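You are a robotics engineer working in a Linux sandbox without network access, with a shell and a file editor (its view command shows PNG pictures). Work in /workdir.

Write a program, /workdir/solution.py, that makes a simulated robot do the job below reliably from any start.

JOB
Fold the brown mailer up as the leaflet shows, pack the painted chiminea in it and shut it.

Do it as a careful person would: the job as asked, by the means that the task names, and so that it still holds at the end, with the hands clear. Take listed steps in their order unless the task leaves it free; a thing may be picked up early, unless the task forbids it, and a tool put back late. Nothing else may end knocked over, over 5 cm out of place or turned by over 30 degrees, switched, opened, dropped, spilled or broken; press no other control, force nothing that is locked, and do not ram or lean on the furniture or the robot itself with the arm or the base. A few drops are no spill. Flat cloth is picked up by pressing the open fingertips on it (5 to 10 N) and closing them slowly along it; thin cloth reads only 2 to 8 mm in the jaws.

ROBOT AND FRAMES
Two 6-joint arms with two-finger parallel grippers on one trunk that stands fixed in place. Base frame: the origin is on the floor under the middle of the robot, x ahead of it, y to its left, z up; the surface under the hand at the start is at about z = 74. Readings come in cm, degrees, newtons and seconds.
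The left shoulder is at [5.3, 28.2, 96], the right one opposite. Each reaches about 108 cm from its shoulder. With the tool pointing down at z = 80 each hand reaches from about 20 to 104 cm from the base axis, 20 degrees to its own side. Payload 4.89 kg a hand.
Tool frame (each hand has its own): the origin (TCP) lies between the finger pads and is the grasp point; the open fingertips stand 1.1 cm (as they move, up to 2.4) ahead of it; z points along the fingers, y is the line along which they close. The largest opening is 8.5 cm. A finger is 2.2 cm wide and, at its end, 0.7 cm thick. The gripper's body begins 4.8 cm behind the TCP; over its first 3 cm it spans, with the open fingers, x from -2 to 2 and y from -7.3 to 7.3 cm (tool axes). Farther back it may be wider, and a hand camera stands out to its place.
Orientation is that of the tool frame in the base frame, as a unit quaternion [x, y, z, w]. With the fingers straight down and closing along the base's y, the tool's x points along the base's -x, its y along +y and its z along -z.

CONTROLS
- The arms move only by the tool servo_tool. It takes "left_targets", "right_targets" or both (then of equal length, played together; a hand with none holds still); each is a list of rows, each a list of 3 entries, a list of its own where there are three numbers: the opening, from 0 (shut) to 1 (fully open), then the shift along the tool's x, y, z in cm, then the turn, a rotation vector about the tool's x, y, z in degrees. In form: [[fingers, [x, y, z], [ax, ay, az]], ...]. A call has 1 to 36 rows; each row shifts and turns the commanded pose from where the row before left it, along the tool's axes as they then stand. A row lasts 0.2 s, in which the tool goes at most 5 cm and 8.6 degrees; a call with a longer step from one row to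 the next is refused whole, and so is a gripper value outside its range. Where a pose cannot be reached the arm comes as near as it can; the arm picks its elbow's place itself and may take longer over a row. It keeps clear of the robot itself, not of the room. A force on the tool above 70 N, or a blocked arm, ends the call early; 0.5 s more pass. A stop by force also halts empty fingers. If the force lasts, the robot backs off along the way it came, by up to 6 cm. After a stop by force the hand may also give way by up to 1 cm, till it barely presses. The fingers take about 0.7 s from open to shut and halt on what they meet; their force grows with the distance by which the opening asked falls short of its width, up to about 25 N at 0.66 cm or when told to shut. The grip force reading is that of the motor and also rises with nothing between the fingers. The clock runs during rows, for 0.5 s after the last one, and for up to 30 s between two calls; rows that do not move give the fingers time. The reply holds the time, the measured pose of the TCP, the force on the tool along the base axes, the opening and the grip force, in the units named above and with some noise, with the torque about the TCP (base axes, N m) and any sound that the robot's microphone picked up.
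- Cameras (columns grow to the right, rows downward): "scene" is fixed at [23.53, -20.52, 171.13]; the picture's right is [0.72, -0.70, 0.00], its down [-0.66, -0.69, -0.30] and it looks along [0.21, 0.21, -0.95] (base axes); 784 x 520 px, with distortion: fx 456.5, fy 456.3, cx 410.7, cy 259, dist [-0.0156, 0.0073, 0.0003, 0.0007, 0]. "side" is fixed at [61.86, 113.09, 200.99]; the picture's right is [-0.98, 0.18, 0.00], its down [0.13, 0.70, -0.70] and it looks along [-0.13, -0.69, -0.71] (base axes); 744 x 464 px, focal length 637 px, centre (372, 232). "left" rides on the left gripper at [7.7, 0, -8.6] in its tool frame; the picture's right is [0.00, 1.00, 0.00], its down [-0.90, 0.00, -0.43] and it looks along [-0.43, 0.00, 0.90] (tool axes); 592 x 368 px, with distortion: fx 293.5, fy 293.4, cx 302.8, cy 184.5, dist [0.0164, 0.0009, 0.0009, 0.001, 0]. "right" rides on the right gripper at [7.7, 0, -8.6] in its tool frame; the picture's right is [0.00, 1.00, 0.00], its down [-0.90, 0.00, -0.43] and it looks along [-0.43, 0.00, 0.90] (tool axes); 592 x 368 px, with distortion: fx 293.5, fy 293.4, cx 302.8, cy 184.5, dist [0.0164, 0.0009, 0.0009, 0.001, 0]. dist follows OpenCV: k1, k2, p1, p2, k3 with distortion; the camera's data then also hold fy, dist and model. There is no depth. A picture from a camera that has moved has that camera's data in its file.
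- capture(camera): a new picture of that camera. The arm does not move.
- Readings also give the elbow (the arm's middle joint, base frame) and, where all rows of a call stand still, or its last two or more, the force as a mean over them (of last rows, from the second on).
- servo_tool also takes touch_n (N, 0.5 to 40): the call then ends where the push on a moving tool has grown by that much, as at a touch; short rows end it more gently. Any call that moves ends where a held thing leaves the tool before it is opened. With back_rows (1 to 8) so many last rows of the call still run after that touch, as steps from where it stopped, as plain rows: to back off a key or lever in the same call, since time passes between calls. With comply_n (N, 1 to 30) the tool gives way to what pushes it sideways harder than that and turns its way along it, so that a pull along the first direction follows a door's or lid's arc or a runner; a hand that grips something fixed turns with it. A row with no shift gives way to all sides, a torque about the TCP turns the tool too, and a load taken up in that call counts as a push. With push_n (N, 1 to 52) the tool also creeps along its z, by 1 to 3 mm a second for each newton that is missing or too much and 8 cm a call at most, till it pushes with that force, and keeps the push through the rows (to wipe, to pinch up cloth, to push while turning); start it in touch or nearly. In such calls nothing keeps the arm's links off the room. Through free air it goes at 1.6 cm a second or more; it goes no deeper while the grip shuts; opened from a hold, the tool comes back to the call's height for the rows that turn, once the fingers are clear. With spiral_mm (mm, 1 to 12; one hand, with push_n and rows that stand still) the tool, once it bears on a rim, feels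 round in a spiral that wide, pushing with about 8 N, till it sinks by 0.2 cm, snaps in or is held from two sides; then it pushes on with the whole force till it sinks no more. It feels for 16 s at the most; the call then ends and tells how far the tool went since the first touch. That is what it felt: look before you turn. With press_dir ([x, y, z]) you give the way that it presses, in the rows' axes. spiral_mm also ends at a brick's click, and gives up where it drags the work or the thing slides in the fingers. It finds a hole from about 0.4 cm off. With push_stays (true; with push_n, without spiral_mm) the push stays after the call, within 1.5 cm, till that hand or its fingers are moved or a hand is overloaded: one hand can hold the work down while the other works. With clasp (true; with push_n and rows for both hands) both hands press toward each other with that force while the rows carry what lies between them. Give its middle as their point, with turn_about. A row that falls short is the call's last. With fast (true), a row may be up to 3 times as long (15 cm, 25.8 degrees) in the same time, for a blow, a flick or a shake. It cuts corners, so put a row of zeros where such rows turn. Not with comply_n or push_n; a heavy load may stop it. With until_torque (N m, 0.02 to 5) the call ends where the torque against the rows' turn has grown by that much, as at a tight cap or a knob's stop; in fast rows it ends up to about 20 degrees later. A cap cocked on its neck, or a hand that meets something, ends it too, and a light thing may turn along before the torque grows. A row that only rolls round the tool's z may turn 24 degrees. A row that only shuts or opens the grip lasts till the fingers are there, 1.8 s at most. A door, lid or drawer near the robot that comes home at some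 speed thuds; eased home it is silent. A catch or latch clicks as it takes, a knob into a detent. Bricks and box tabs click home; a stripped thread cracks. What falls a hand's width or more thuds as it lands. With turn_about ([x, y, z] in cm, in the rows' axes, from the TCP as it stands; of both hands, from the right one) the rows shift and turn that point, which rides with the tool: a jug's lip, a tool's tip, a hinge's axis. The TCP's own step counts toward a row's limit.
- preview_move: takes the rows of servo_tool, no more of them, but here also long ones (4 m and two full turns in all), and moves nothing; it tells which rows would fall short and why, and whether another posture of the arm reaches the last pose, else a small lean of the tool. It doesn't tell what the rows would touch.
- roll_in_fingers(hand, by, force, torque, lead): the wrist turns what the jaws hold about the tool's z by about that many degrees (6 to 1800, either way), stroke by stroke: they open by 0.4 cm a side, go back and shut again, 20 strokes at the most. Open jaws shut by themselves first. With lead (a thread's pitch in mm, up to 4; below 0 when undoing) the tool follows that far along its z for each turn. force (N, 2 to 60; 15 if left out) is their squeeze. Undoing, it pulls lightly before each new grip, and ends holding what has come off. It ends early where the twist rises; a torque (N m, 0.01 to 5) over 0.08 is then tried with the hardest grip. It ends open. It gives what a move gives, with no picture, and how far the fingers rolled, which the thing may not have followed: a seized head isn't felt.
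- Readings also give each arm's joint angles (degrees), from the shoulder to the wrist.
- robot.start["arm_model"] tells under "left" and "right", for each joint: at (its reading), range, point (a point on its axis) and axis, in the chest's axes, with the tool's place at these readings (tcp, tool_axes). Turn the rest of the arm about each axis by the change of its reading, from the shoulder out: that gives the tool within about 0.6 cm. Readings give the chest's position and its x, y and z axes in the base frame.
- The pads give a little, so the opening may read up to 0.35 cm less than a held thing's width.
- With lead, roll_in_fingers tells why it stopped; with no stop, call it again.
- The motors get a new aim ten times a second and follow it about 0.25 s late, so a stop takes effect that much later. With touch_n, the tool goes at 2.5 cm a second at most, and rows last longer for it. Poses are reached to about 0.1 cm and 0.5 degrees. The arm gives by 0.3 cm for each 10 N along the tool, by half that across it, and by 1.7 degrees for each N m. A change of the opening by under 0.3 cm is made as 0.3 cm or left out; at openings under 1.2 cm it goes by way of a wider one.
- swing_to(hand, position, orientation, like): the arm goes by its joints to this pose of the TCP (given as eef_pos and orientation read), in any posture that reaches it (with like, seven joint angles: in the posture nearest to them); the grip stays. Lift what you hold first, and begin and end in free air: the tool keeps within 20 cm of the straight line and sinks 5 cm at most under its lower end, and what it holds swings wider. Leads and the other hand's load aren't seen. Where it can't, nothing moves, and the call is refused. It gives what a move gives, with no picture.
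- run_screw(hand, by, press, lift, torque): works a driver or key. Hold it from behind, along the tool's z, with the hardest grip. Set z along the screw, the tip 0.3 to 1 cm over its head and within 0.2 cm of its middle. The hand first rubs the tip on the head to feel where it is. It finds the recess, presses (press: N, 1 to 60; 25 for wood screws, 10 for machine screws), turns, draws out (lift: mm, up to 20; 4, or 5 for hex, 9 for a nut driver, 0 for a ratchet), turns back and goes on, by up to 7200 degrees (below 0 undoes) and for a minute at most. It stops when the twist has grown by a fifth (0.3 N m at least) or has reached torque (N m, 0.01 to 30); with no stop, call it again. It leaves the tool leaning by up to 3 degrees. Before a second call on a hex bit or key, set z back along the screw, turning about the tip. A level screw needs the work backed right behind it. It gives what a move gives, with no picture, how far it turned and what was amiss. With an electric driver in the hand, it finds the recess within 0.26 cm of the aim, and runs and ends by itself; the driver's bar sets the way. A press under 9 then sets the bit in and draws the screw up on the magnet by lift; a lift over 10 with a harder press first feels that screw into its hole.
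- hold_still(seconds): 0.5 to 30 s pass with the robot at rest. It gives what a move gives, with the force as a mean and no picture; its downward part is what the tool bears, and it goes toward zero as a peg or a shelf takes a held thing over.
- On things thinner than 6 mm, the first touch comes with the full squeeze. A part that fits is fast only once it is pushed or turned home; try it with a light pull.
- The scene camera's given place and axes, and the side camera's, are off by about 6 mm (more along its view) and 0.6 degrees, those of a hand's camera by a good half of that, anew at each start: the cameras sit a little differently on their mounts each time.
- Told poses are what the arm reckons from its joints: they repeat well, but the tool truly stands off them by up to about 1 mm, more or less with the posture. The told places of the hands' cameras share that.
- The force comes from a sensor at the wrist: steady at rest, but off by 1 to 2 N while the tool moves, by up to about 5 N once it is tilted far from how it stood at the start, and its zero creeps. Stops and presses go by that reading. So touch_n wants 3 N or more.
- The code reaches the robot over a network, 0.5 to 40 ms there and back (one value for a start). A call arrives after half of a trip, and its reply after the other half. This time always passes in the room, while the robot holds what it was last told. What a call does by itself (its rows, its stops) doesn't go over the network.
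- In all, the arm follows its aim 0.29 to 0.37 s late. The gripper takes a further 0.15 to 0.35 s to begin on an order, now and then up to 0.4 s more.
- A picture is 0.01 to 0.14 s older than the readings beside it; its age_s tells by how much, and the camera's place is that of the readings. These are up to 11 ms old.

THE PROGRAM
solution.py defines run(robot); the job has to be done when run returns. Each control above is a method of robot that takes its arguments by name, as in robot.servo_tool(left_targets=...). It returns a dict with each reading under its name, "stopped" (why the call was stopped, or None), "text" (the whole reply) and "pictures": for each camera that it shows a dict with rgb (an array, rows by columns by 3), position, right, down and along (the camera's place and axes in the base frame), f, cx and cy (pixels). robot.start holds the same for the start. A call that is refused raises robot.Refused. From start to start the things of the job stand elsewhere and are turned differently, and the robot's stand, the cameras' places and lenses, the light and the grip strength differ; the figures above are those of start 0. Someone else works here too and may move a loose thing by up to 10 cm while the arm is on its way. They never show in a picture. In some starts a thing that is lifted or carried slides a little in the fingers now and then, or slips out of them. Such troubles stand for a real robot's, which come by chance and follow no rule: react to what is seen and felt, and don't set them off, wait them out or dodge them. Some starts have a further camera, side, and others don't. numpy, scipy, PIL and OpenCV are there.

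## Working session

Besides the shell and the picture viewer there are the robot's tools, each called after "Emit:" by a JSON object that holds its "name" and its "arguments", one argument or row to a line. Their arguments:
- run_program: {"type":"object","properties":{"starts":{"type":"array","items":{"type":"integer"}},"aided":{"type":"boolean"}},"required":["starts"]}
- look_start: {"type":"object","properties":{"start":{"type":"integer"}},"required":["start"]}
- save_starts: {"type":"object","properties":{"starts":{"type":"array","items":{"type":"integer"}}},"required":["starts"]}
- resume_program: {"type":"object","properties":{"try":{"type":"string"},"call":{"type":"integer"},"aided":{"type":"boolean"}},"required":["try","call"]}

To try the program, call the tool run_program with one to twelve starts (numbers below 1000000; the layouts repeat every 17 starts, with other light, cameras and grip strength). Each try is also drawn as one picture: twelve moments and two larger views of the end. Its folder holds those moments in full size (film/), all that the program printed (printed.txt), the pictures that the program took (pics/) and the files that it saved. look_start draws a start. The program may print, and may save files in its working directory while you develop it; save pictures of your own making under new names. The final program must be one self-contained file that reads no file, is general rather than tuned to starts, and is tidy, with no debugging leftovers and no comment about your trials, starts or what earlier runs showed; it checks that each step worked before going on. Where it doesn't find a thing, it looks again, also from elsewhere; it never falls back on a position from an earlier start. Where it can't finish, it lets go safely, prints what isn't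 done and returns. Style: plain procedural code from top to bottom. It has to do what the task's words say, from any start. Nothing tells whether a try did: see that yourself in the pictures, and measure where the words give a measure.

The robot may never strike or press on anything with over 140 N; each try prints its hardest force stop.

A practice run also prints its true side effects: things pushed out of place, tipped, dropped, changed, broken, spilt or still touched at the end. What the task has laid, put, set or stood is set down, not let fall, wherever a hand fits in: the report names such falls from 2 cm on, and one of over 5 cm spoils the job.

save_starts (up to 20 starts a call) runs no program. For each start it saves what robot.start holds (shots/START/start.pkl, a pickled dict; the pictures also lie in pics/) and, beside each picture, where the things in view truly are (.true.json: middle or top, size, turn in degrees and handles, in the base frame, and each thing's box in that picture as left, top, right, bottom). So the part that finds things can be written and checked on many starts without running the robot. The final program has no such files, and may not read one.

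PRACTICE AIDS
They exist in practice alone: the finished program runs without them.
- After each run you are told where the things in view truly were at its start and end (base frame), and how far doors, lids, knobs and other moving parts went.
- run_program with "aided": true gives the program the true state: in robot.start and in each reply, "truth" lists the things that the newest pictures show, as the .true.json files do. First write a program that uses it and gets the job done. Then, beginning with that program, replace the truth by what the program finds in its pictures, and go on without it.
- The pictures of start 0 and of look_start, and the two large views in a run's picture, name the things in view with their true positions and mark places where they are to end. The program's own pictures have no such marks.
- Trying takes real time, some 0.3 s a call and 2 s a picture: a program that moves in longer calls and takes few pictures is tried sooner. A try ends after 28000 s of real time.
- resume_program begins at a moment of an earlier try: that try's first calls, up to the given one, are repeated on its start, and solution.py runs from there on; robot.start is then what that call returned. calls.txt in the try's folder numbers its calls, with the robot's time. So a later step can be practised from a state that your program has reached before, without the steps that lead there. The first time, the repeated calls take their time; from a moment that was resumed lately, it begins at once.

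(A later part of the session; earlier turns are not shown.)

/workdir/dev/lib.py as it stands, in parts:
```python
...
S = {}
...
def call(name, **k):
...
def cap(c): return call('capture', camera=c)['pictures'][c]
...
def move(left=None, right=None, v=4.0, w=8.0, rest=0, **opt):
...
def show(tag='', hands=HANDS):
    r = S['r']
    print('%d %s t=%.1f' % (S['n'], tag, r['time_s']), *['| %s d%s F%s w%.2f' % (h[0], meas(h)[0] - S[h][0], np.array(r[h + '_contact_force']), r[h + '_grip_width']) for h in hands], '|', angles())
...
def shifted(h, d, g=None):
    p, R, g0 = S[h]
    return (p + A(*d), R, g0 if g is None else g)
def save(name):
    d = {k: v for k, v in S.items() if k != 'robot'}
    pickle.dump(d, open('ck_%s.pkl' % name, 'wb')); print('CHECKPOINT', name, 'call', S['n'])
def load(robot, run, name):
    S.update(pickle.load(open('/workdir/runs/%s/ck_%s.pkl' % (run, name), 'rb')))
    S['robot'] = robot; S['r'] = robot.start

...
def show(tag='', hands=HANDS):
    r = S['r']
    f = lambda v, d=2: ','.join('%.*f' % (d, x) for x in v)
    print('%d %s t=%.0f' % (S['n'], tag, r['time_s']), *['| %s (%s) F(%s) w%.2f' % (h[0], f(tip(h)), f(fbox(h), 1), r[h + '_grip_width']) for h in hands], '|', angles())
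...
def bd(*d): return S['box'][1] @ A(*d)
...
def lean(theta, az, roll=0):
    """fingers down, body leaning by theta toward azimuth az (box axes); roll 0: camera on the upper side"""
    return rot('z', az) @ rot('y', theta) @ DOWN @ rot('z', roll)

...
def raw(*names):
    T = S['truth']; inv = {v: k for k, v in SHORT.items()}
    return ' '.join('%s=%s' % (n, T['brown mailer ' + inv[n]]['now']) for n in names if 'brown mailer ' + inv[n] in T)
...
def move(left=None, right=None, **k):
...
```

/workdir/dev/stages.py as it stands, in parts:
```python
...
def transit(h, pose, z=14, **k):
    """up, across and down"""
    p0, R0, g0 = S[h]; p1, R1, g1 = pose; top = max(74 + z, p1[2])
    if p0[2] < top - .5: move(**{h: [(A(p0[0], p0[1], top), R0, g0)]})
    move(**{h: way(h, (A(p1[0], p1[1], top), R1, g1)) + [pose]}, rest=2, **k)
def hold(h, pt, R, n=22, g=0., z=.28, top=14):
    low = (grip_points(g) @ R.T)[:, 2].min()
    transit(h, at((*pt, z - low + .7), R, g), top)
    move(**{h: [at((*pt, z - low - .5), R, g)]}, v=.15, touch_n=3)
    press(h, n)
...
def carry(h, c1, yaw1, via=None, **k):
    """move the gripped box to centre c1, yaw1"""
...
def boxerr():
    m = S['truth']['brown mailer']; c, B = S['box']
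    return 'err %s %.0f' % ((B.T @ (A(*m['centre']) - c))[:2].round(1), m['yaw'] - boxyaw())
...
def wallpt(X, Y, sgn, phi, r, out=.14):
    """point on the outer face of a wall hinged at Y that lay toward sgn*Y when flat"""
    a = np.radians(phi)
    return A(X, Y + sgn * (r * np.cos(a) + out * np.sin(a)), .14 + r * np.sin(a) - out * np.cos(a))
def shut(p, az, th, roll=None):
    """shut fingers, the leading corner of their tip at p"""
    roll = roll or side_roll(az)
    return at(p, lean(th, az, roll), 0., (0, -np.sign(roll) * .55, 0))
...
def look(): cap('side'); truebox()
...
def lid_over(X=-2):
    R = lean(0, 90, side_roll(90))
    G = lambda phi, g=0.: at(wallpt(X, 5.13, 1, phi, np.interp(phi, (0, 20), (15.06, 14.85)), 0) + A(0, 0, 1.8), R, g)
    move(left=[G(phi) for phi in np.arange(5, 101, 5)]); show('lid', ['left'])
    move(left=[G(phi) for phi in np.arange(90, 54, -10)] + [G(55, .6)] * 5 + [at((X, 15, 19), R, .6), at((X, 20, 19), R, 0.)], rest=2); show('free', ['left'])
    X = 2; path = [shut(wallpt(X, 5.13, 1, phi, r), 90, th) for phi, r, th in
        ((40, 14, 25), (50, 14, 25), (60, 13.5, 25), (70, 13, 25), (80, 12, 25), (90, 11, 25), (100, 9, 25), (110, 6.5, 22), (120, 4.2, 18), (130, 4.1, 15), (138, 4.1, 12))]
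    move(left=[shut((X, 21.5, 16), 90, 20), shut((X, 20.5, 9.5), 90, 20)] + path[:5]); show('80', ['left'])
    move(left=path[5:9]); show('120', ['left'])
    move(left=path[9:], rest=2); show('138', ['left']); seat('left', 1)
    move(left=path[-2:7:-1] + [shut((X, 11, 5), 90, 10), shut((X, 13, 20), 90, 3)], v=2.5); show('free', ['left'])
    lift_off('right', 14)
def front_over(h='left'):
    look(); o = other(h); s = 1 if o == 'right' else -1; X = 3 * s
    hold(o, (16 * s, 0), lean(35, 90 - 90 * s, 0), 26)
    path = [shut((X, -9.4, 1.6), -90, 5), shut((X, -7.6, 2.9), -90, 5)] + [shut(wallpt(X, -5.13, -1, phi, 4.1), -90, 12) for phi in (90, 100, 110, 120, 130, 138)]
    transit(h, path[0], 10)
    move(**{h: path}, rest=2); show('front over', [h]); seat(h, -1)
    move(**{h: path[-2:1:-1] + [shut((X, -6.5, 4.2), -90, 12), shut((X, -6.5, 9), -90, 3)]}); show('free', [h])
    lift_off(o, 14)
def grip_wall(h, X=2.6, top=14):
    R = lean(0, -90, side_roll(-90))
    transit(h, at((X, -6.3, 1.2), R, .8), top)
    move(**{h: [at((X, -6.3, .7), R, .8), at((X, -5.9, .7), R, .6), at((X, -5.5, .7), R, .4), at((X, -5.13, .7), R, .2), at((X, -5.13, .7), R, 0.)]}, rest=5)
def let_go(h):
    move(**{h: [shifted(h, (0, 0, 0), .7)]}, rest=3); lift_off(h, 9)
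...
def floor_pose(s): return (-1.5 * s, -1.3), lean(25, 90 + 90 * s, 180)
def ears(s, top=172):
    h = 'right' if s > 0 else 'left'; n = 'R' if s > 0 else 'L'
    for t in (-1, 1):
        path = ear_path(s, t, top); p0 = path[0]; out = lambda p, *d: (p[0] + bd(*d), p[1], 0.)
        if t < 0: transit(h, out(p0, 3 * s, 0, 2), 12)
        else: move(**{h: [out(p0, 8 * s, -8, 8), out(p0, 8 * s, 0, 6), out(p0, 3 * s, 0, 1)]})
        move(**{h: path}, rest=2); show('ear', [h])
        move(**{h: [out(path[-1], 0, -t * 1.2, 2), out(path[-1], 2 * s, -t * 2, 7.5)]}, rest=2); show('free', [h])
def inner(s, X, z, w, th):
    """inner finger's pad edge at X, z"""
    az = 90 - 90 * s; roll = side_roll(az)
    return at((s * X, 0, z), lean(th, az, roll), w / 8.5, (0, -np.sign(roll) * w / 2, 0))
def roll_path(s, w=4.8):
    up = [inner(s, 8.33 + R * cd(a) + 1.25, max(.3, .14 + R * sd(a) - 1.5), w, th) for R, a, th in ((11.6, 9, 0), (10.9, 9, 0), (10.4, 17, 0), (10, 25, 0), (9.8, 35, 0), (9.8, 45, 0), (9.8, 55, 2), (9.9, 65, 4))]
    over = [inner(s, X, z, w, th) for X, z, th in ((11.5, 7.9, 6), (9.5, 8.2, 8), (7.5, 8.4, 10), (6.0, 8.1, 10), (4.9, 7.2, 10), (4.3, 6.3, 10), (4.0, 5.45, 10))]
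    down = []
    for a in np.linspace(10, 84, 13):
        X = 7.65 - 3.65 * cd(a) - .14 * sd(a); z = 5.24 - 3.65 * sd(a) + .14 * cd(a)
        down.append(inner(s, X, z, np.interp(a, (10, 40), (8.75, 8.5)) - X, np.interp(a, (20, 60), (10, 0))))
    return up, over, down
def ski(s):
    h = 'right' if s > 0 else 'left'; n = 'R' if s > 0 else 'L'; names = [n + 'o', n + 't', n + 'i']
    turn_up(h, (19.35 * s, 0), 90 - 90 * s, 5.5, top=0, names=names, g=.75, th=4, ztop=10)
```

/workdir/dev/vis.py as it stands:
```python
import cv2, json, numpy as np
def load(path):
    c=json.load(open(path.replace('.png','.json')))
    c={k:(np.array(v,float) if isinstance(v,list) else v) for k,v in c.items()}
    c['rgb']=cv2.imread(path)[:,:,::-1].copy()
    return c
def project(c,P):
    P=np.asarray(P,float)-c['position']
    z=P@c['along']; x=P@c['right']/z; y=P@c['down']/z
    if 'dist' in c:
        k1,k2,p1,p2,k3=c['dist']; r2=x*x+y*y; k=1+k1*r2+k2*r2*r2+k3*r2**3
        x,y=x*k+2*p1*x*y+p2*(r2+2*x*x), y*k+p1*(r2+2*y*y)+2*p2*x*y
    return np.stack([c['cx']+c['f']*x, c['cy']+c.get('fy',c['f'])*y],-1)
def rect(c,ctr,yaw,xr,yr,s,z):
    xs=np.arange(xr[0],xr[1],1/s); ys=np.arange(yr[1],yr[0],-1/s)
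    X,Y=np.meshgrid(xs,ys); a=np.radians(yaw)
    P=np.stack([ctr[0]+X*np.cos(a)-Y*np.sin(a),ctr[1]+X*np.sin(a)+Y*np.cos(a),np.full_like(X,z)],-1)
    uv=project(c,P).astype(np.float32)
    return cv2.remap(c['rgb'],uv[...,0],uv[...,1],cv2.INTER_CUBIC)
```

View /workdir/start0/pics/000_scene.png

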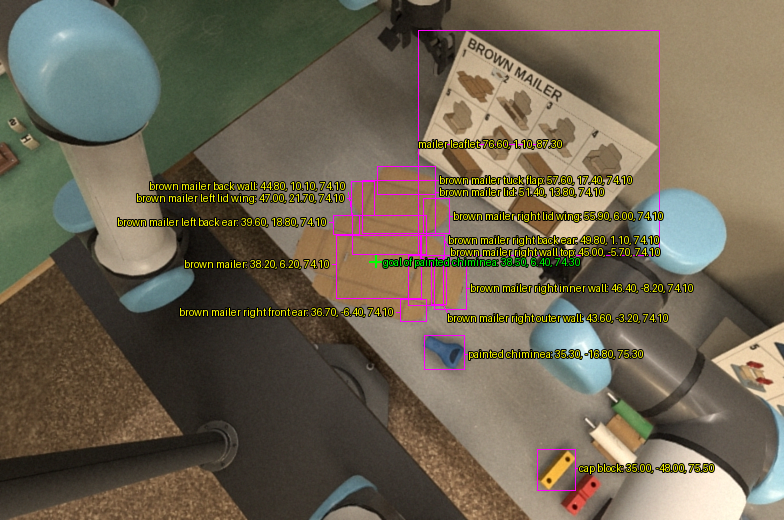

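```bash
cd /workdir; cat > solution.py <<'E'
import sys; sys.path.insert(0,'/workdir/dev')
from stages import *
def run(robot):
    load(robot,'036_start16','b')
    look(); show('start')
    hold('left',*floor_pose(1),n=20); show('held')
    ears(1); cap('side'); show('ears')
    save('c')
    ski(1); cap('side'); show('ski')
    save('d')
E
```

```text
(no output)
```

Emit:
{"name": "resume_program", "arguments": {
  "try": "036_start16",
  "call": 109,
  "aided": true
}}

```text
start 16: the program ran to its end; ended at 273 s after 31 calls; force stops 0; side effects: order box is still touched; picture: runs/037_start16/film.png
truly, at the start (base frame, cm): brown mailer middle [30.9, 16.0, 74.1], turned -79.0 degrees; painted chiminea middle [38.6, -10.2, 75.3], turned -70.0 degrees; brown mailer inside top [31.3, 16.1, 74.3], turned -79.0 degrees; mailer leaflet middle [70.3, 26.6, 87.3], turned -94.0 degrees; brown mailer right lid wing middle [47.6, 10.0, 74.1], turned to 0.0 degrees (shut 90.0, open 0.0); brown mailer right back ear middle [40.2, 7.4, 74.1], turned to 0.0 degrees (shut 90.0, open 0.0); brown mailer right inner wall middle [33.9, -0.3, 74.1], turned to 0.0 degrees (shut 90.0, open 0.0); brown mailer right wall top middle [33.4, 2.5, 74.1], turned to -0.0 degrees (shut 90.0, open 0.0); brown mailer left lid wing middle [44.3, 27.7, 74.1], turned to 0.0 degrees (shut 90.0, open 0.0); brown mailer right outer wall middle [32.9, 5.3, 74.1], turned to -0.0 degrees (shut 90.0, open 0.0); brown mailer tuck flap middle [52.9, 20.2, 74.1], turned to -0.0 degrees (shut 90.0, open 0.0); brown mailer lid middle [45.9, 18.8, 74.1], turned to -0.0 degrees (shut 90.0, open 0.0); brown mailer left back ear middle [36.4, 27.5, 74.1], turned to 0.0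 degrees (shut 90.0, open 0.0); brown mailer back wall middle [38.5, 17.5, 74.1], turned to -0.0 degrees (shut 90.0, open 0.0); brown mailer right front ear middle [25.3, 4.6, 74.1], turned to -0.0 degrees (shut 90.0, open 0.0); brown mailer left inner wall middle [27.8, 32.3, 74.1], turned to -0.0 degrees (shut 90.0, open 0.0)
truly, at the end (base frame, cm): brown mailer middle [46.2, 12.1, 74.1], turned -93.0 degrees; painted chiminea middle [50.0, -23.2, 75.3], turned 0.0 degrees; brown mailer inside top [46.6, 12.1, 74.3], turned -93.0 degrees; brown mailer right inner wall middle [45.3, -4.4, 74.8], turned to 13.1 degrees (shut 90.0, open 0.0); brown mailer front wall middle [40.1, 12.4, 76.5], turned to 67.7 degrees (shut 90.0, open 0.0); brown mailer right wall top middle [45.5, -1.6, 74.2], turned to 1.2 degrees (shut 90.0, open 0.0); brown mailer back wall middle [52.3, 11.8, 76.5], turned to 67.5 degrees (shut 90.0, open 0.0); brown mailer right outer wall middle [45.6, 1.2, 74.1], turned to 0.0 degrees (shut 90.0, open 0.0); brown mailer left outer wall middle [46.8, 23.0, 74.2], turned to 0.1 degrees (shut 90.0, open 0.0); brown mailer left front ear middle [40.6, 22.6, 76.4], turned to -1.0 degrees (shut 90.0, open 0.0); brown mailer right front ear middle [41.8, 4.2, 77.2], turned to 86.3 degrees (shut 90.0, open 0.0); brown mailer right back ear middle [49.8, 3.7, 77.2], turned to 83.8 degrees (shut 90.0, open 0.0); brown mailer left back ear middle [52.8, 22.0, 76.4], turned to -1.0 degrees (shut 90.0, open 0.0); brown mailer left wall top middle [46.9, 25.9, 74.2], turned to -0.0 degrees (shut 90.0, open 0.0); brown mailer lid middle [54.2, 11.7, 83.8], turned to 11.4 degrees (shut 90.0, open 0.0); brown mailer right lid wing middle [53.8, 2.7, 83.9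], turned to 0.9 degrees (shut 90.0, open 0.0)
truly, parts that move: brown mailer right lid wing turns from 90 (shut) to 0 (open) degrees: 0 at the start, 0 to 0.9 on the way, 0.9 at the end; brown mailer right back ear turns from 90 (shut) to 0 (open) degrees: 0 at the start, -4.6 to 162 on the way, 83.8 at the end; brown mailer right inner wall turns from 90 (shut) to 0 (open) degrees: 0 at the start, 0 to 35.2 on the way, 13.1 at the end; brown mailer right wall top turns from 90 (shut) to 0 (open) degrees: -0 at the start, -0.5 to 15.2 on the way, 1.2 at the end; brown mailer left lid wing turns from 90 (shut) to 0 (open) degrees: 0 at the start, 0 to 0.2 on the way, 0.2 at the end; brown mailer right outer wall turns from 90 (shut) to 0 (open) degrees: -0 at the start, -0.1 to 0.5 on the way, 0 at the end; brown mailer tuck flap turns from 90 (shut) to 0 (open) degrees: -0 at the start, -11.8 to 89.5 on the way, 16 at the end; brown mailer lid turns from 90 (shut) to 0 (open) degrees: -0 at the start, -0 to 18.3 on the way, 11.4 at the end
110 start t=218 | l (3.65,-8.54,8.77) F(-0.4,0.8,-0.3) w0.00 | r (15.76,-0.35,13.86) F(0.6,1.0,0.0) w0.00 | F=74 B=69 lid=11 tuck=16 LFe=-1 RFe=-1 LBe=-1? RBe=-1 box [46.0, 12.0, 74.2] -94.0 t0
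114 held t=226 | l (-1.54,-1.44,0.67) F(0.4,-5.6,20.2) w0.00 | r (15.76,-0.36,13.87) F(0.8,1.3,0.1) w0.00 | F=74 B=69 lid=11 tuck=16? LFe=-1 RFe=-1 LBe=-1 RBe=-1 box [46.0, 12.0, 74.1] -94.0 t0
116 ear t=234 | r (4.57,-3.38,1.02) F(0.8,1.9,0.6) w0.00 | F=68 B=69 lid=11 tuck=16? LFe=-1 RFe=167 LBe=-1 RBe=-1 box [46.0, 12.0, 74.1] -94.0 t0
117 free t=235 | r (6.58,-1.41,8.52) F(0.3,1.5,0.8) w0.00 | F=68 B=69 lid=11 tuck=16? LFe=-1 RFe=86 LBe=-1 RBe=-1 box [46.0, 12.0, 74.1] -94.0 t0
119 ear t=242 | r (4.67,3.35,1.02) F(4.2,0.1,1.2) w0.00 | F=68 B=67 lid=11 tuck=16? LFe=-1 RFe=86 LBe=-1 RBe=162 box [46.1, 12.1, 74.1] -93.0 t0
120 free t=243 | r (6.56,1.30,8.52) F(0.4,1.1,0.4) w0.00 | F=68 B=68 lid=11 tuck=16? LFe=-1 RFe=86 LBe=-1 RBe=84 box [46.2, 12.1, 74.1] -93.0 t0
121 ears t=243 | l (-1.63,-1.32,0.69) F(-3.2,-1.8,19.8) w0.00 | r (6.56,1.30,8.52) F(0.4,1.1,0.4) w0.00 | F=68 B=68 lid=11 tuck=16? LFe=-1 RFe=86 LBe=-1 RBe=84 box [46.2, 12.1, 74.1] -93.0 t0
CHECKPOINT c call 121
   131 z0 0.03 u -0.43 N6.4 -> z3.22 N7.9 Z2.7 Ro=-0.0 Rt=14.9 Ri=21.5 free Ro=0.0 Rt=-0.2 Ri=5.4
   138 z0 0.03 u -0.46 N6.7 -> z3.82 N4.6 Z1.9 Ro=0.5 Rt=15.2 Ri=35.2
   free Ro=0.0 Rt=1.2 Ri=13.1
140 ski t=273 | l (-1.60,-1.31,0.69) F(-2.4,-2.0,19.7) w0.00 | r (16.90,0.01,4.12) F(-0.8,0.9,-0.9) w6.40 | F=68 B=68 lid=11 tuck=16? LFe=-1 RFe=86 LBe=-1 RBe=84 Rt=1 Ri=13 box [46.2, 12.1, 74.1] -93.0 t0
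CHECKPOINT d call 140
```

```bash
cd /workdir; W=500 NC=3 python dev/mont.py 037 side 46,10,78 24
```

```text
(no output)
```

View /tmp/a.png

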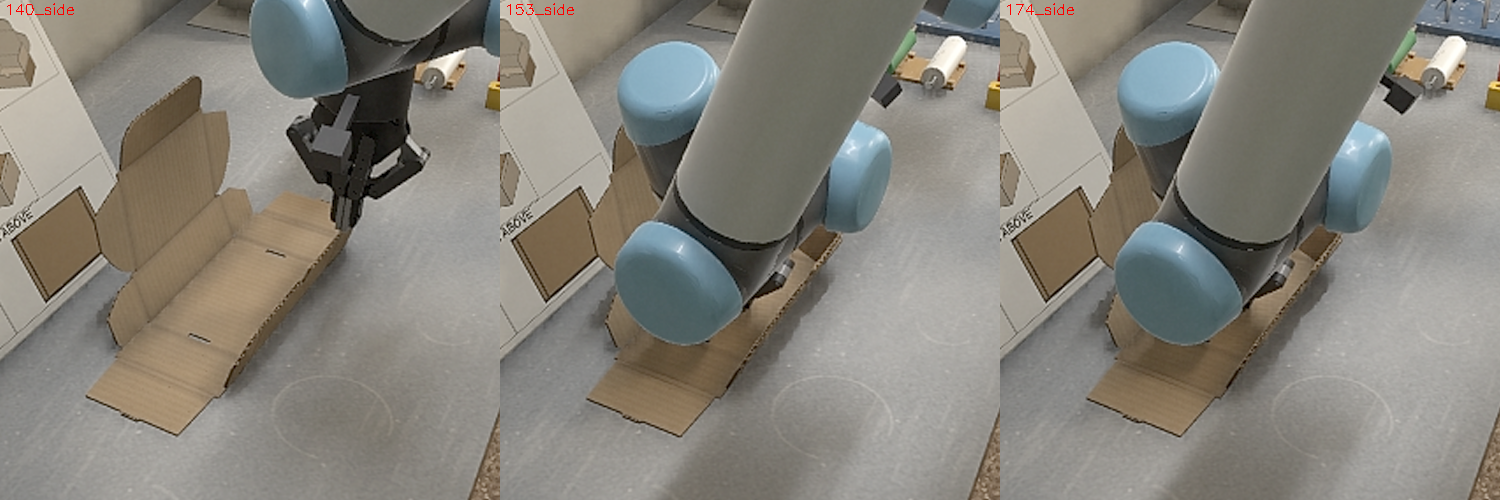

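```bash
cd /workdir; cat > solution.py <<'E'
import sys; sys.path.insert(0,'/workdir/dev')
from stages import *
def run(robot):
    load(robot,'037_start16','d')
    s=1;h='right'
    up,over,down=roll_path(s)
    move(right=[inner(s,21.5,3,4.8,0),up[0]],rest=2); show('start',[h])
    for k in (up[1:3],up[3:5],up[5:],over[:2],over[2:4],over[4:],down[:3],down[3:6],down[6:9],down[9:11],down[11:]):
        r=move(right=k,v=2,rest=2); show('',[h]); cap('right')
        if r['stopped']: break
    move(right=[inner(s,7.5,1.6,0.9,0)],rest=4); show('pinch',[h]); cap('right'); cap('scene')
    move(right=[inner(s,5,1.6,6,0)],rest=4); show('open',[h]); cap('right')
E
```

```text
(no output)
```

Emit:
{"name": "resume_program", "arguments": {
  "try": "037_start16",
  "call": 140,
  "aided": true
}}

```text
start 16: the program ran to its end; ended at 297 s after 28 calls; force stops 0; side effects: order box is still touched; order box right inner is still touched; picture: runs/038_start16/film.png
truly, at the start (base frame, cm): brown mailer middle [30.9, 16.0, 74.1], turned -79.0 degrees; painted chiminea middle [38.6, -10.2, 75.3], turned -70.0 degrees; brown mailer inside top [31.3, 16.1, 74.3], turned -79.0 degrees; mailer leaflet middle [70.3, 26.6, 87.3], turned -94.0 degrees; brown mailer right lid wing middle [47.6, 10.0, 74.1], turned to 0.0 degrees (shut 90.0, open 0.0); brown mailer right back ear middle [40.2, 7.4, 74.1], turned to 0.0 degrees (shut 90.0, open 0.0); brown mailer right inner wall middle [33.9, -0.3, 74.1], turned to 0.0 degrees (shut 90.0, open 0.0); brown mailer right wall top middle [33.4, 2.5, 74.1], turned to -0.0 degrees (shut 90.0, open 0.0); brown mailer left lid wing middle [44.3, 27.7, 74.1], turned to 0.0 degrees (shut 90.0, open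 0.0); brown mailer right outer wall middle [32.9, 5.3, 74.1], turned to -0.0 degrees (shut 90.0, open 0.0); brown mailer tuck flap middle [52.9, 20.2, 74.1], turned to -0.0 degrees (shut 90.0, open 0.0); brown mailer lid middle [45.9, 18.8, 74.1], turned to -0.0 degrees (shut 90.0, open 0.0); brown mailer left back ear middle [36.4, 27.5, 74.1], turned to 0.0 degrees (shut 90.0, open 0.0); brown mailer back wall middle [38.5, 17.5, 74.1], turned to -0.0 degrees (shut 90.0, open 0.0); brown mailer right front ear middle [25.3, 4.6, 74.1], turned to -0.0 degrees (shut 90.0, open 0.0); brown mailer left inner wall middle [27.8, 32.3, 74.1], turned to -0.0 degrees (shut 90.0, open 0.0)
truly, at the end (base frame, cm): brown mailer middle [46.2, 11.9, 74.1], turned -93.0 degrees; painted chiminea middle [50.0, -23.2, 75.3], turned 0.0 degrees; brown mailer inside top [46.6, 11.9, 74.3], turned -93.0 degrees; brown mailer right outer wall middle [45.7, 3.5, 76.7], turned to 89.3 degrees (shut 90.0, open 0.0); brown mailer right inner wall middle [45.8, 5.4, 77.9], turned to 112.1 degrees (shut 90.0, open 0.0); brown mailer right wall top middle [45.8, 3.7, 79.6], turned to 30.4 degrees (shut 90.0, open 0.0); brown mailer right front ear middle [41.8, 4.1, 77.2], turned to 89.1 degrees (shut 90.0, open 0.0); brown mailer right back ear middle [49.8, 3.7, 77.2], turned to 89.2 degrees (shut 90.0, open 0.0); brown mailer front wall middle [40.1, 12.2, 76.5], turned to 67.9 degrees (shut 90.0, open 0.0); brown mailer back wall middle [52.3, 11.6, 76.5], turned to 67.8 degrees (shut 90.0, open 0.0); brown mailer left outer wall middle [46.8, 22.8, 74.2], turned to 0.1 degrees (shut 90.0, open 0.0); brown mailer left front ear middle [40.7, 22.4, 76.4], turned to -1.0 degrees (shut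 90.0, open 0.0); brown mailer right lid wing middle [53.7, 2.4, 83.9], turned to 0.9 degrees (shut 90.0, open 0.0); brown mailer left back ear middle [52.8, 21.8, 76.4], turned to -0.9 degrees (shut 90.0, open 0.0); brown mailer left wall top middle [47.0, 25.7, 74.2], turned to -0.0 degrees (shut 90.0, open 0.0); brown mailer lid middle [54.2, 11.4, 83.8], turned to 11.3 degrees (shut 90.0, open 0.0)
truly, parts that move: brown mailer right lid wing turns from 90 (shut) to 0 (open) degrees: 0 at the start, 0 to 0.9 on the way, 0.9 at the end; brown mailer right back ear turns from 90 (shut) to 0 (open) degrees: 0 at the start, -1 to 162 on the way, 89.2 at the end; brown mailer right inner wall turns from 90 (shut) to 0 (open) degrees: 0 at the start, 0 to 120.1 on the way, 112.1 at the end; brown mailer right wall top turns from 90 (shut) to 0 (open) degrees: -0 at the start, -0.3 to 31.6 on the way, 30.4 at the end; brown mailer left lid wing turns from 90 (shut) to 0 (open) degrees: 0 at the start, 0 to 0.2 on the way, 0.2 at the end; brown mailer right outer wall turns from 90 (shut) to 0 (open) degrees: -0 at the start, -0 to 94.3 on the way, 89.3 at the end; brown mailer tuck flap turns from 90 (shut) to 0 (open) degrees: -0 at the start, -0 to 16 on the way, 16 at the end; brown mailer lid turns from 90 (shut) to 0 (open) degrees: -0 at the start, -0 to 11.4 on the way, 11.3 at the end
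141 start t=274 | r (23.44,0.07,0.48) F(-0.5,0.2,0.0) w4.79 | F=68 B=68 lid=11 tuck=16? LFe=-1 RFe=86 LBe=-1 RBe=84 Rt=1 Ri=13 box [46.2, 12.1, 74.1] -93.0 t0
142  t=276 | r (22.01,0.02,1.69) F(2.5,1.2,-0.4) w4.85 | F=68 B=68 lid=11 tuck=16? LFe=-1 RFe=86 LBe=-1 RBe=84 Rt=6 Ri=21 box [46.2, 12.1, 74.1] -93.0 t0
144  t=278 | r (20.13,-0.01,4.33) F(2.4,0.4,0.3) w4.88 | F=68 B=68 lid=11 tuck=16? LFe=-1 RFe=86 LBe=-1 RBe=84 Ro=7 Rt=14 Ri=34 box [46.2, 12.1, 74.1] -93.0 t0
146  t=279 | r (16.20,0.01,7.51) F(1.7,1.2,0.3) w4.79 | F=68 B=68 lid=11 tuck=16? LFe=-1 RFe=86 LBe=-1 RBe=84 Ro=32 Rt=17 Ri=48 box [46.2, 12.1, 74.1] -93.0 t0
148  t=281 | r (11.88,0.01,7.86) F(1.4,0.2,0.5) w4.79 | F=68 B=68 lid=11 tuck=16? LFe=-1 RFe=86 RBe=84 Ro=54 Rt=16 Ri=58 box [46.2, 12.1, 74.1] -93.0 t0
150  t=282 | r (8.38,-0.03,7.69) F(0.2,1.5,1.1) w4.85 | F=68 B=68 lid=11 tuck=16? LFe=-1 RFe=86 RBe=86 Ro=82 Rt=14 Ri=52 box [46.2, 12.1, 74.1] -93.0 t0
152  t=284 | r (6.34,-0.01,5.11) F(0.1,0.9,1.5) w4.85 | F=68 B=68 lid=11 tuck=16? LFe=-1 RFe=101 RBe=101 Ro=94 Rt=17 Ri=76 box [46.2, 12.1, 74.1] -93.0 t0
154  t=286 | r (6.36,-0.04,3.65) F(0.0,0.8,2.0) w4.46 | F=68 B=67 lid=11 tuck=16? LFe=-1 RFe=98 RBe=98 Ro=93 Rt=16 Ri=99 box [46.2, 12.1, 74.1] -93.0 t0
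156  t=288 | r (6.62,0.03,2.84) F(-2.1,1.0,1.1) w3.73 | F=68 B=67 lid=11 tuck=16? LFe=-1 RFe=89 RBe=89 Ro=89 Rt=14 Ri=118 box [46.2, 12.1, 74.1] -93.0 t0
158  t=289 | r (6.83,0.01,2.48) F(-8.6,0.4,6.4) w3.20 | F=68 B=67 lid=11 tuck=16? LFe=-1 RFe=89 RBe=89 Ro=90 Rt=21 Ri=120 box [46.2, 12.1, 74.1] -93.0 t0
160  t=292 | r (6.98,0.03,2.44) F(-8.7,-1.9,14.3) w2.97 | F=68 B=68 lid=11 tuck=16? LFe=-1 RFe=89 RBe=89 Ro=90 Rt=28 Ri=116 box [46.2, 12.1, 74.1] -93.0 t0
162  t=293 | r (7.12,0.04,2.43) F(-14.1,-1.4,16.3) w2.87 | F=68 B=68 lid=11 tuck=16? LFe=-1 RFe=89 RBe=89 Ro=90 Rt=30 Ri=115 box [46.2, 12.0, 74.1] -93.0 t0
164 pinch t=295 | r (7.21,0.03,2.42) F(-17.4,-1.0,17.1) w2.84 | F=68 B=68 lid=11 tuck=16? LFe=-1 RFe=89 RBe=89 Ro=89 Rt=32 Ri=114 box [46.2, 11.9, 74.1] -93.0 t0
167 open t=297 | r (7.89,0.06,1.90) F(-2.8,1.2,7.0) w6.17 | F=68 B=68 lid=11 tuck=16? LFe=-1 RFe=89 RBe=89 Ro=89 Rt=30 Ri=112 box [46.2, 11.9, 74.1] -93.0 t0
```

```bash
cd /workdir; W=500 NC=3 python dev/mont.py 038 right 46,10,78 24 "3:12"
```

```text
(no output)
```

View /tmp/a.png

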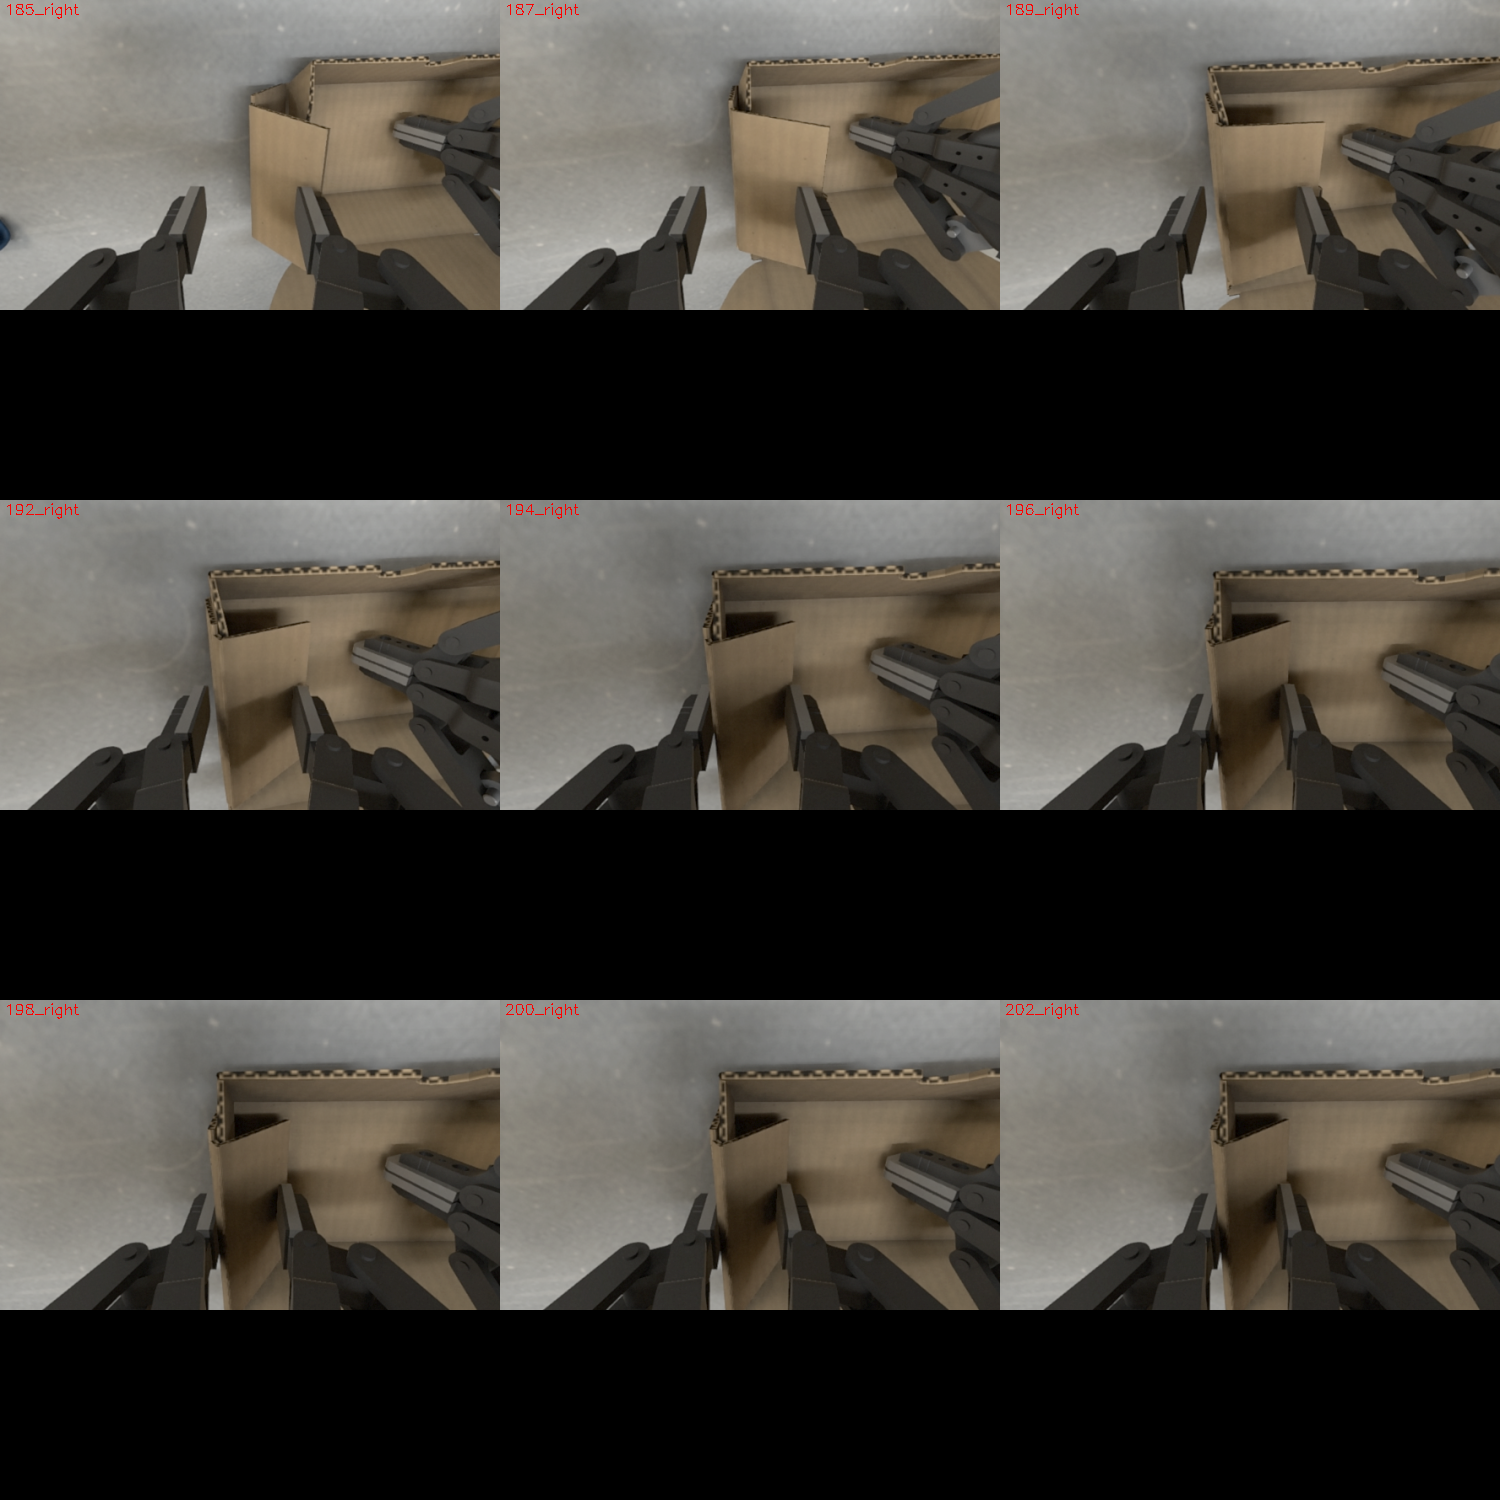

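```bash
cd /workdir; cat > solution.py <<'E'
import sys; sys.path.insert(0,'/workdir/dev')
from stages import *
def run(robot):
    load(robot,'036_start16','b')
    look(); h='right'; X=3
    hold('left',(-16,0),lean(35,180,0),26)
    path = [shut((X, -9.4, 1.6), -90, 5), shut((X, -7.6, 2.9), -90, 5)] + [shut(wallpt(X, -5.13, -1, phi, 4.1), -90, 12) for phi in (90, 100, 110, 120, 130, 138)]
    transit(h, path[0], 10)
    def rel(tag):
        move(right=path[-2:0:-1],rest=2); print(tag,'free',raw('F','RFe','LFe'))
        call('hold_still',seconds=10); print('   10s',raw('F','RFe','LFe'))
    move(right=path,rest=2); show('138',[h]); call('hold_still',seconds=30); show('138',[h]); rel('hold30')
    for k in range(3):
        move(right=path[1:]+path[-2:0:-1])
    move(right=path[1:]); rel('cycles')
    for top in (150,160,170,180):
        ex=[shut(wallpt(X, -5.13, -1, phi, 4.1), -90, 12) for phi in np.arange(145,top+1,5)]
        move(right=path[1:]); r=move(right=ex,v=.3,rest=3); show('%d'%top,[h]); cap('right')
        move(right=[path[-1]]); rel('%d'%top)
        if r['stopped']: break
E
```

```text
(no output)
```

Emit:
{"name": "resume_program", "arguments": {
  "try": "036_start16",
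  "call": 109,
  "aided": true
}}

```text
start 16: the program ran to its end; ended at 383 s after 40 calls; force stops 0; side effects: order box left inner is still touched; picture: runs/039_start16/film.png
truly, at the start (base frame, cm): brown mailer middle [30.9, 16.0, 74.1], turned -79.0 degrees; painted chiminea middle [38.6, -10.2, 75.3], turned -70.0 degrees; brown mailer inside top [31.3, 16.1, 74.3], turned -79.0 degrees; mailer leaflet middle [70.3, 26.6, 87.3], turned -94.0 degrees; brown mailer right lid wing middle [47.6, 10.0, 74.1], turned to 0.0 degrees (shut 90.0, open 0.0); brown mailer right back ear middle [40.2, 7.4, 74.1], turned to 0.0 degrees (shut 90.0, open 0.0); brown mailer right inner wall middle [33.9, -0.3, 74.1], turned to 0.0 degrees (shut 90.0, open 0.0); brown mailer right wall top middle [33.4, 2.5, 74.1], turned to -0.0 degrees (shut 90.0, open 0.0); brown mailer left lid wing middle [44.3, 27.7, 74.1], turned to 0.0 degrees (shut 90.0, open 0.0); brown mailer right outer wall middle [32.9, 5.3, 74.1], turned to -0.0 degrees (shut 90.0, open 0.0); brown mailer tuck flap middle [52.9, 20.2, 74.1], turned to -0.0 degrees (shut 90.0, open 0.0); brown mailer lid middle [45.9, 18.8, 74.1], turned to -0.0 degrees (shut 90.0, open 0.0); brown mailer left back ear middle [36.4, 27.5, 74.1], turned to 0.0 degrees (shut 90.0, open 0.0); brown mailer back wall middle [38.5, 17.5, 74.1], turned to -0.0 degrees (shut 90.0, open 0.0); brown mailer right front ear middle [25.3, 4.6, 74.1], turned to -0.0 degrees (shut 90.0, open 0.0); brown mailer left inner wall middle [27.8, 32.3, 74.1], turned to -0.0 degrees (shut 90.0, open 0.0)
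truly, at the end (base frame, cm): brown mailer middle [46.9, 12.1, 74.2], turned -92.0 degrees; brown mailer inside top [47.3, 12.1, 74.3], turned -92.0 degrees; brown mailer left inner wall middle [47.4, 28.6, 74.1], turned to 0.6 degrees (shut 90.0, open 0.0); brown mailer left wall top middle [47.3, 25.8, 74.1], turned to -0.6 degrees (shut 90.0, open 0.0); brown mailer front wall middle [41.6, 12.2, 76.7], turned to 86.9 degrees (shut 90.0, open 0.0); brown mailer left outer wall middle [47.2, 23.0, 74.1], turned to -0.0 degrees (shut 90.0, open 0.0); brown mailer right front ear middle [40.9, 2.1, 76.5], turned to -12.0 degrees (shut 90.0, open 0.0); brown mailer left front ear middle [41.5, 22.4, 76.5], turned to -12.0 degrees (shut 90.0, open 0.0); brown mailer left back ear middle [53.3, 22.1, 76.4], turned to -0.9 degrees (shut 90.0, open 0.0); brown mailer right outer wall middle [46.6, 1.2, 74.2], turned to 0.1 degrees (shut 90.0, open 0.0); brown mailer left lid wing middle [55.0, 20.9, 83.9], turned to 0.2 degrees (shut 90.0, open 0.0); brown mailer right wall top middle [46.5, -1.7, 74.2], turned to -0.3 degrees (shut 90.0, open 0.0); brown mailer back wall middle [53.0, 11.9, 76.5], turned to 69.1 degrees (shut 90.0, open 0.0); brown mailer right back ear middle [52.7, 1.7, 76.4], turned to -0.9 degrees (shut 90.0, open 0.0); brown mailer right inner wall middle [46.5, -4.5, 74.2], turned to 0.3 degrees (shut 90.0, open 0.0); brown mailer lid middle [54.7, 11.8, 83.8], turned to 11.3 degrees (shut 90.0, open 0.0)
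truly, parts that move: brown mailer right lid wing turns from 90 (shut) to 0 (open) degrees: 0 at the start, 0 to 0.6 on the way, 0.5 at the end; brown mailer right back ear turns from 90 (shut) to 0 (open) degrees: 0 at the start, -1 to 0 on the way, -0.9 at the end; brown mailer right inner wall turns from 90 (shut) to 0 (open) degrees: 0 at the start, 0 to 0.3 on the way, 0.3 at the end; brown mailer right wall top turns from 90 (shut) to 0 (open) degrees: -0 at the start, -0.3 to -0 on the way, -0.3 at the end; brown mailer left lid wing turns from 90 (shut) to 0 (open) degrees: 0 at the start, 0 to 0.2 on the way, 0.2 at the end; brown mailer right outer wall turns from 90 (shut) to 0 (open) degrees: -0 at the start, -0 to 0.1 on the way, 0.1 at the end; brown mailer tuck flap turns from 90 (shut) to 0 (open) degrees: -0 at the start, -0 to 16 on the way, 16 at the end; brown mailer lid turns from 90 (shut) to 0 (open) degrees: -0 at the start, -0 to 11.4 on the way, 11.3 at the end
116 138 t=238 | r (3.01,-2.75,3.02) F(-0.3,-1.1,3.0) w0.00 | F=126 B=69 lid=11 tuck=16? LFe=-1 RFe=-1 LBe=-1 RBe=-1 box [46.8, 12.0, 74.1] -92.0 t0
117 138 t=269 | r (3.03,-2.78,2.97) F(-1.1,-1.1,2.5) w0.00 | F=125 B=69 lid=11 tuck=16? LFe=-1 RFe=-1 LBe=-1 RBe=-1 box [46.8, 12.0, 74.1] -92.0 t0
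hold30 free F=73.6 RFe=-1.0 LFe=-1.0
   10s F=73.6 RFe=-1.0 LFe=-1.0
cycles free F=73.6 RFe=-1.0 LFe=-1.0
   10s F=73.6 RFe=-1.0 LFe=-1.0
127 150 t=311 | r (3.06,-2.24,2.41) F(0.5,-2.1,5.5) w0.00 | F=137 B=69 lid=11 tuck=16? LFe=-2 RFe=-2 box [46.8, 12.1, 74.1] -92.0 t0
150 free F=76.5 RFe=-1.2 LFe=-1.2
   10s F=76.5 RFe=-1.2 LFe=-1.2
133 160 t=329 | r (3.01,-1.97,2.14) F(1.5,-5.0,12.2) w0.00 | F=142 B=69 lid=11 tuck=16? LFe=-10 RFe=-10 box [46.9, 12.1, 74.1] -92.0 t0
160 free F=80.5 RFe=-0.6 LFe=-0.6
   10s F=80.5 RFe=-0.6 LFe=-0.6
139 170 t=349 | r (3.01,-1.81,1.91) F(4.3,-8.0,23.3) w0.00 | F=146 B=69 lid=11 tuck=16? LFe=-20 RFe=-20 box [46.9, 12.1, 74.1] -92.0 t0
170 free F=83.8 RFe=-5.5 LFe=-5.5
   10s F=83.8 RFe=-5.5 LFe=-5.5
145 180 t=369 | r (3.02,-1.72,1.66) F(7.2,-10.4,34.2) w0.00 | F=151 B=69 lid=11 tuck=16? LFe=-31 RFe=-31 box [46.9, 12.1, 74.1] -92.0 t0
180 free F=86.9 RFe=-12.0 LFe=-12.0
   10s F=86.9 RFe=-12.0 LFe=-12.0
```

```bash
cd /workdir; cat >> dev/stages.py <<'E'
def seat(h, sgn, n=30):
    p, R, g = S[h]
    move(**{h: [(p + bd(0, -.35 * sgn, -.94) * 3.2, R, g)]}, v=.15, touch_n=n); show('seat', [h])
E
sed -i 's/(120, 4.2, 18), (130, 4.1, 15), (138, 4.1, 12)/(120, 4.4, 18), (130, 4.3, 15), (136, 4.3, 12)/; s/shut(wallpt(X, -5.13, -1, phi, 4.1), -90, 12) for phi in (90, 100, 110, 120, 130, 138)/shut(wallpt(X, -5.13, -1, phi, 4.2), -90, 12) for phi in (90, 100, 110, 120, 130, 136)/' dev/stages.py
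cat > solution.py <<'E'
import sys; sys.path.insert(0,'/workdir/dev')
from stages import *
def run(robot):
    load(robot,'036_start16','tuck')
    lid_over()
    cap('side'); show('a')
    move(left=[shifted('left',(0,16,0))])
    look(); grip_wall('right'); show('gripped',['right']); carry('right',(43,12),-90); print(boxerr()); let_go('right')
    move(right=[shifted('right',(0,-15,3))])
    front_over()
    cap('side'); show('b'); save('b')
E
```

```text
(no output)
```

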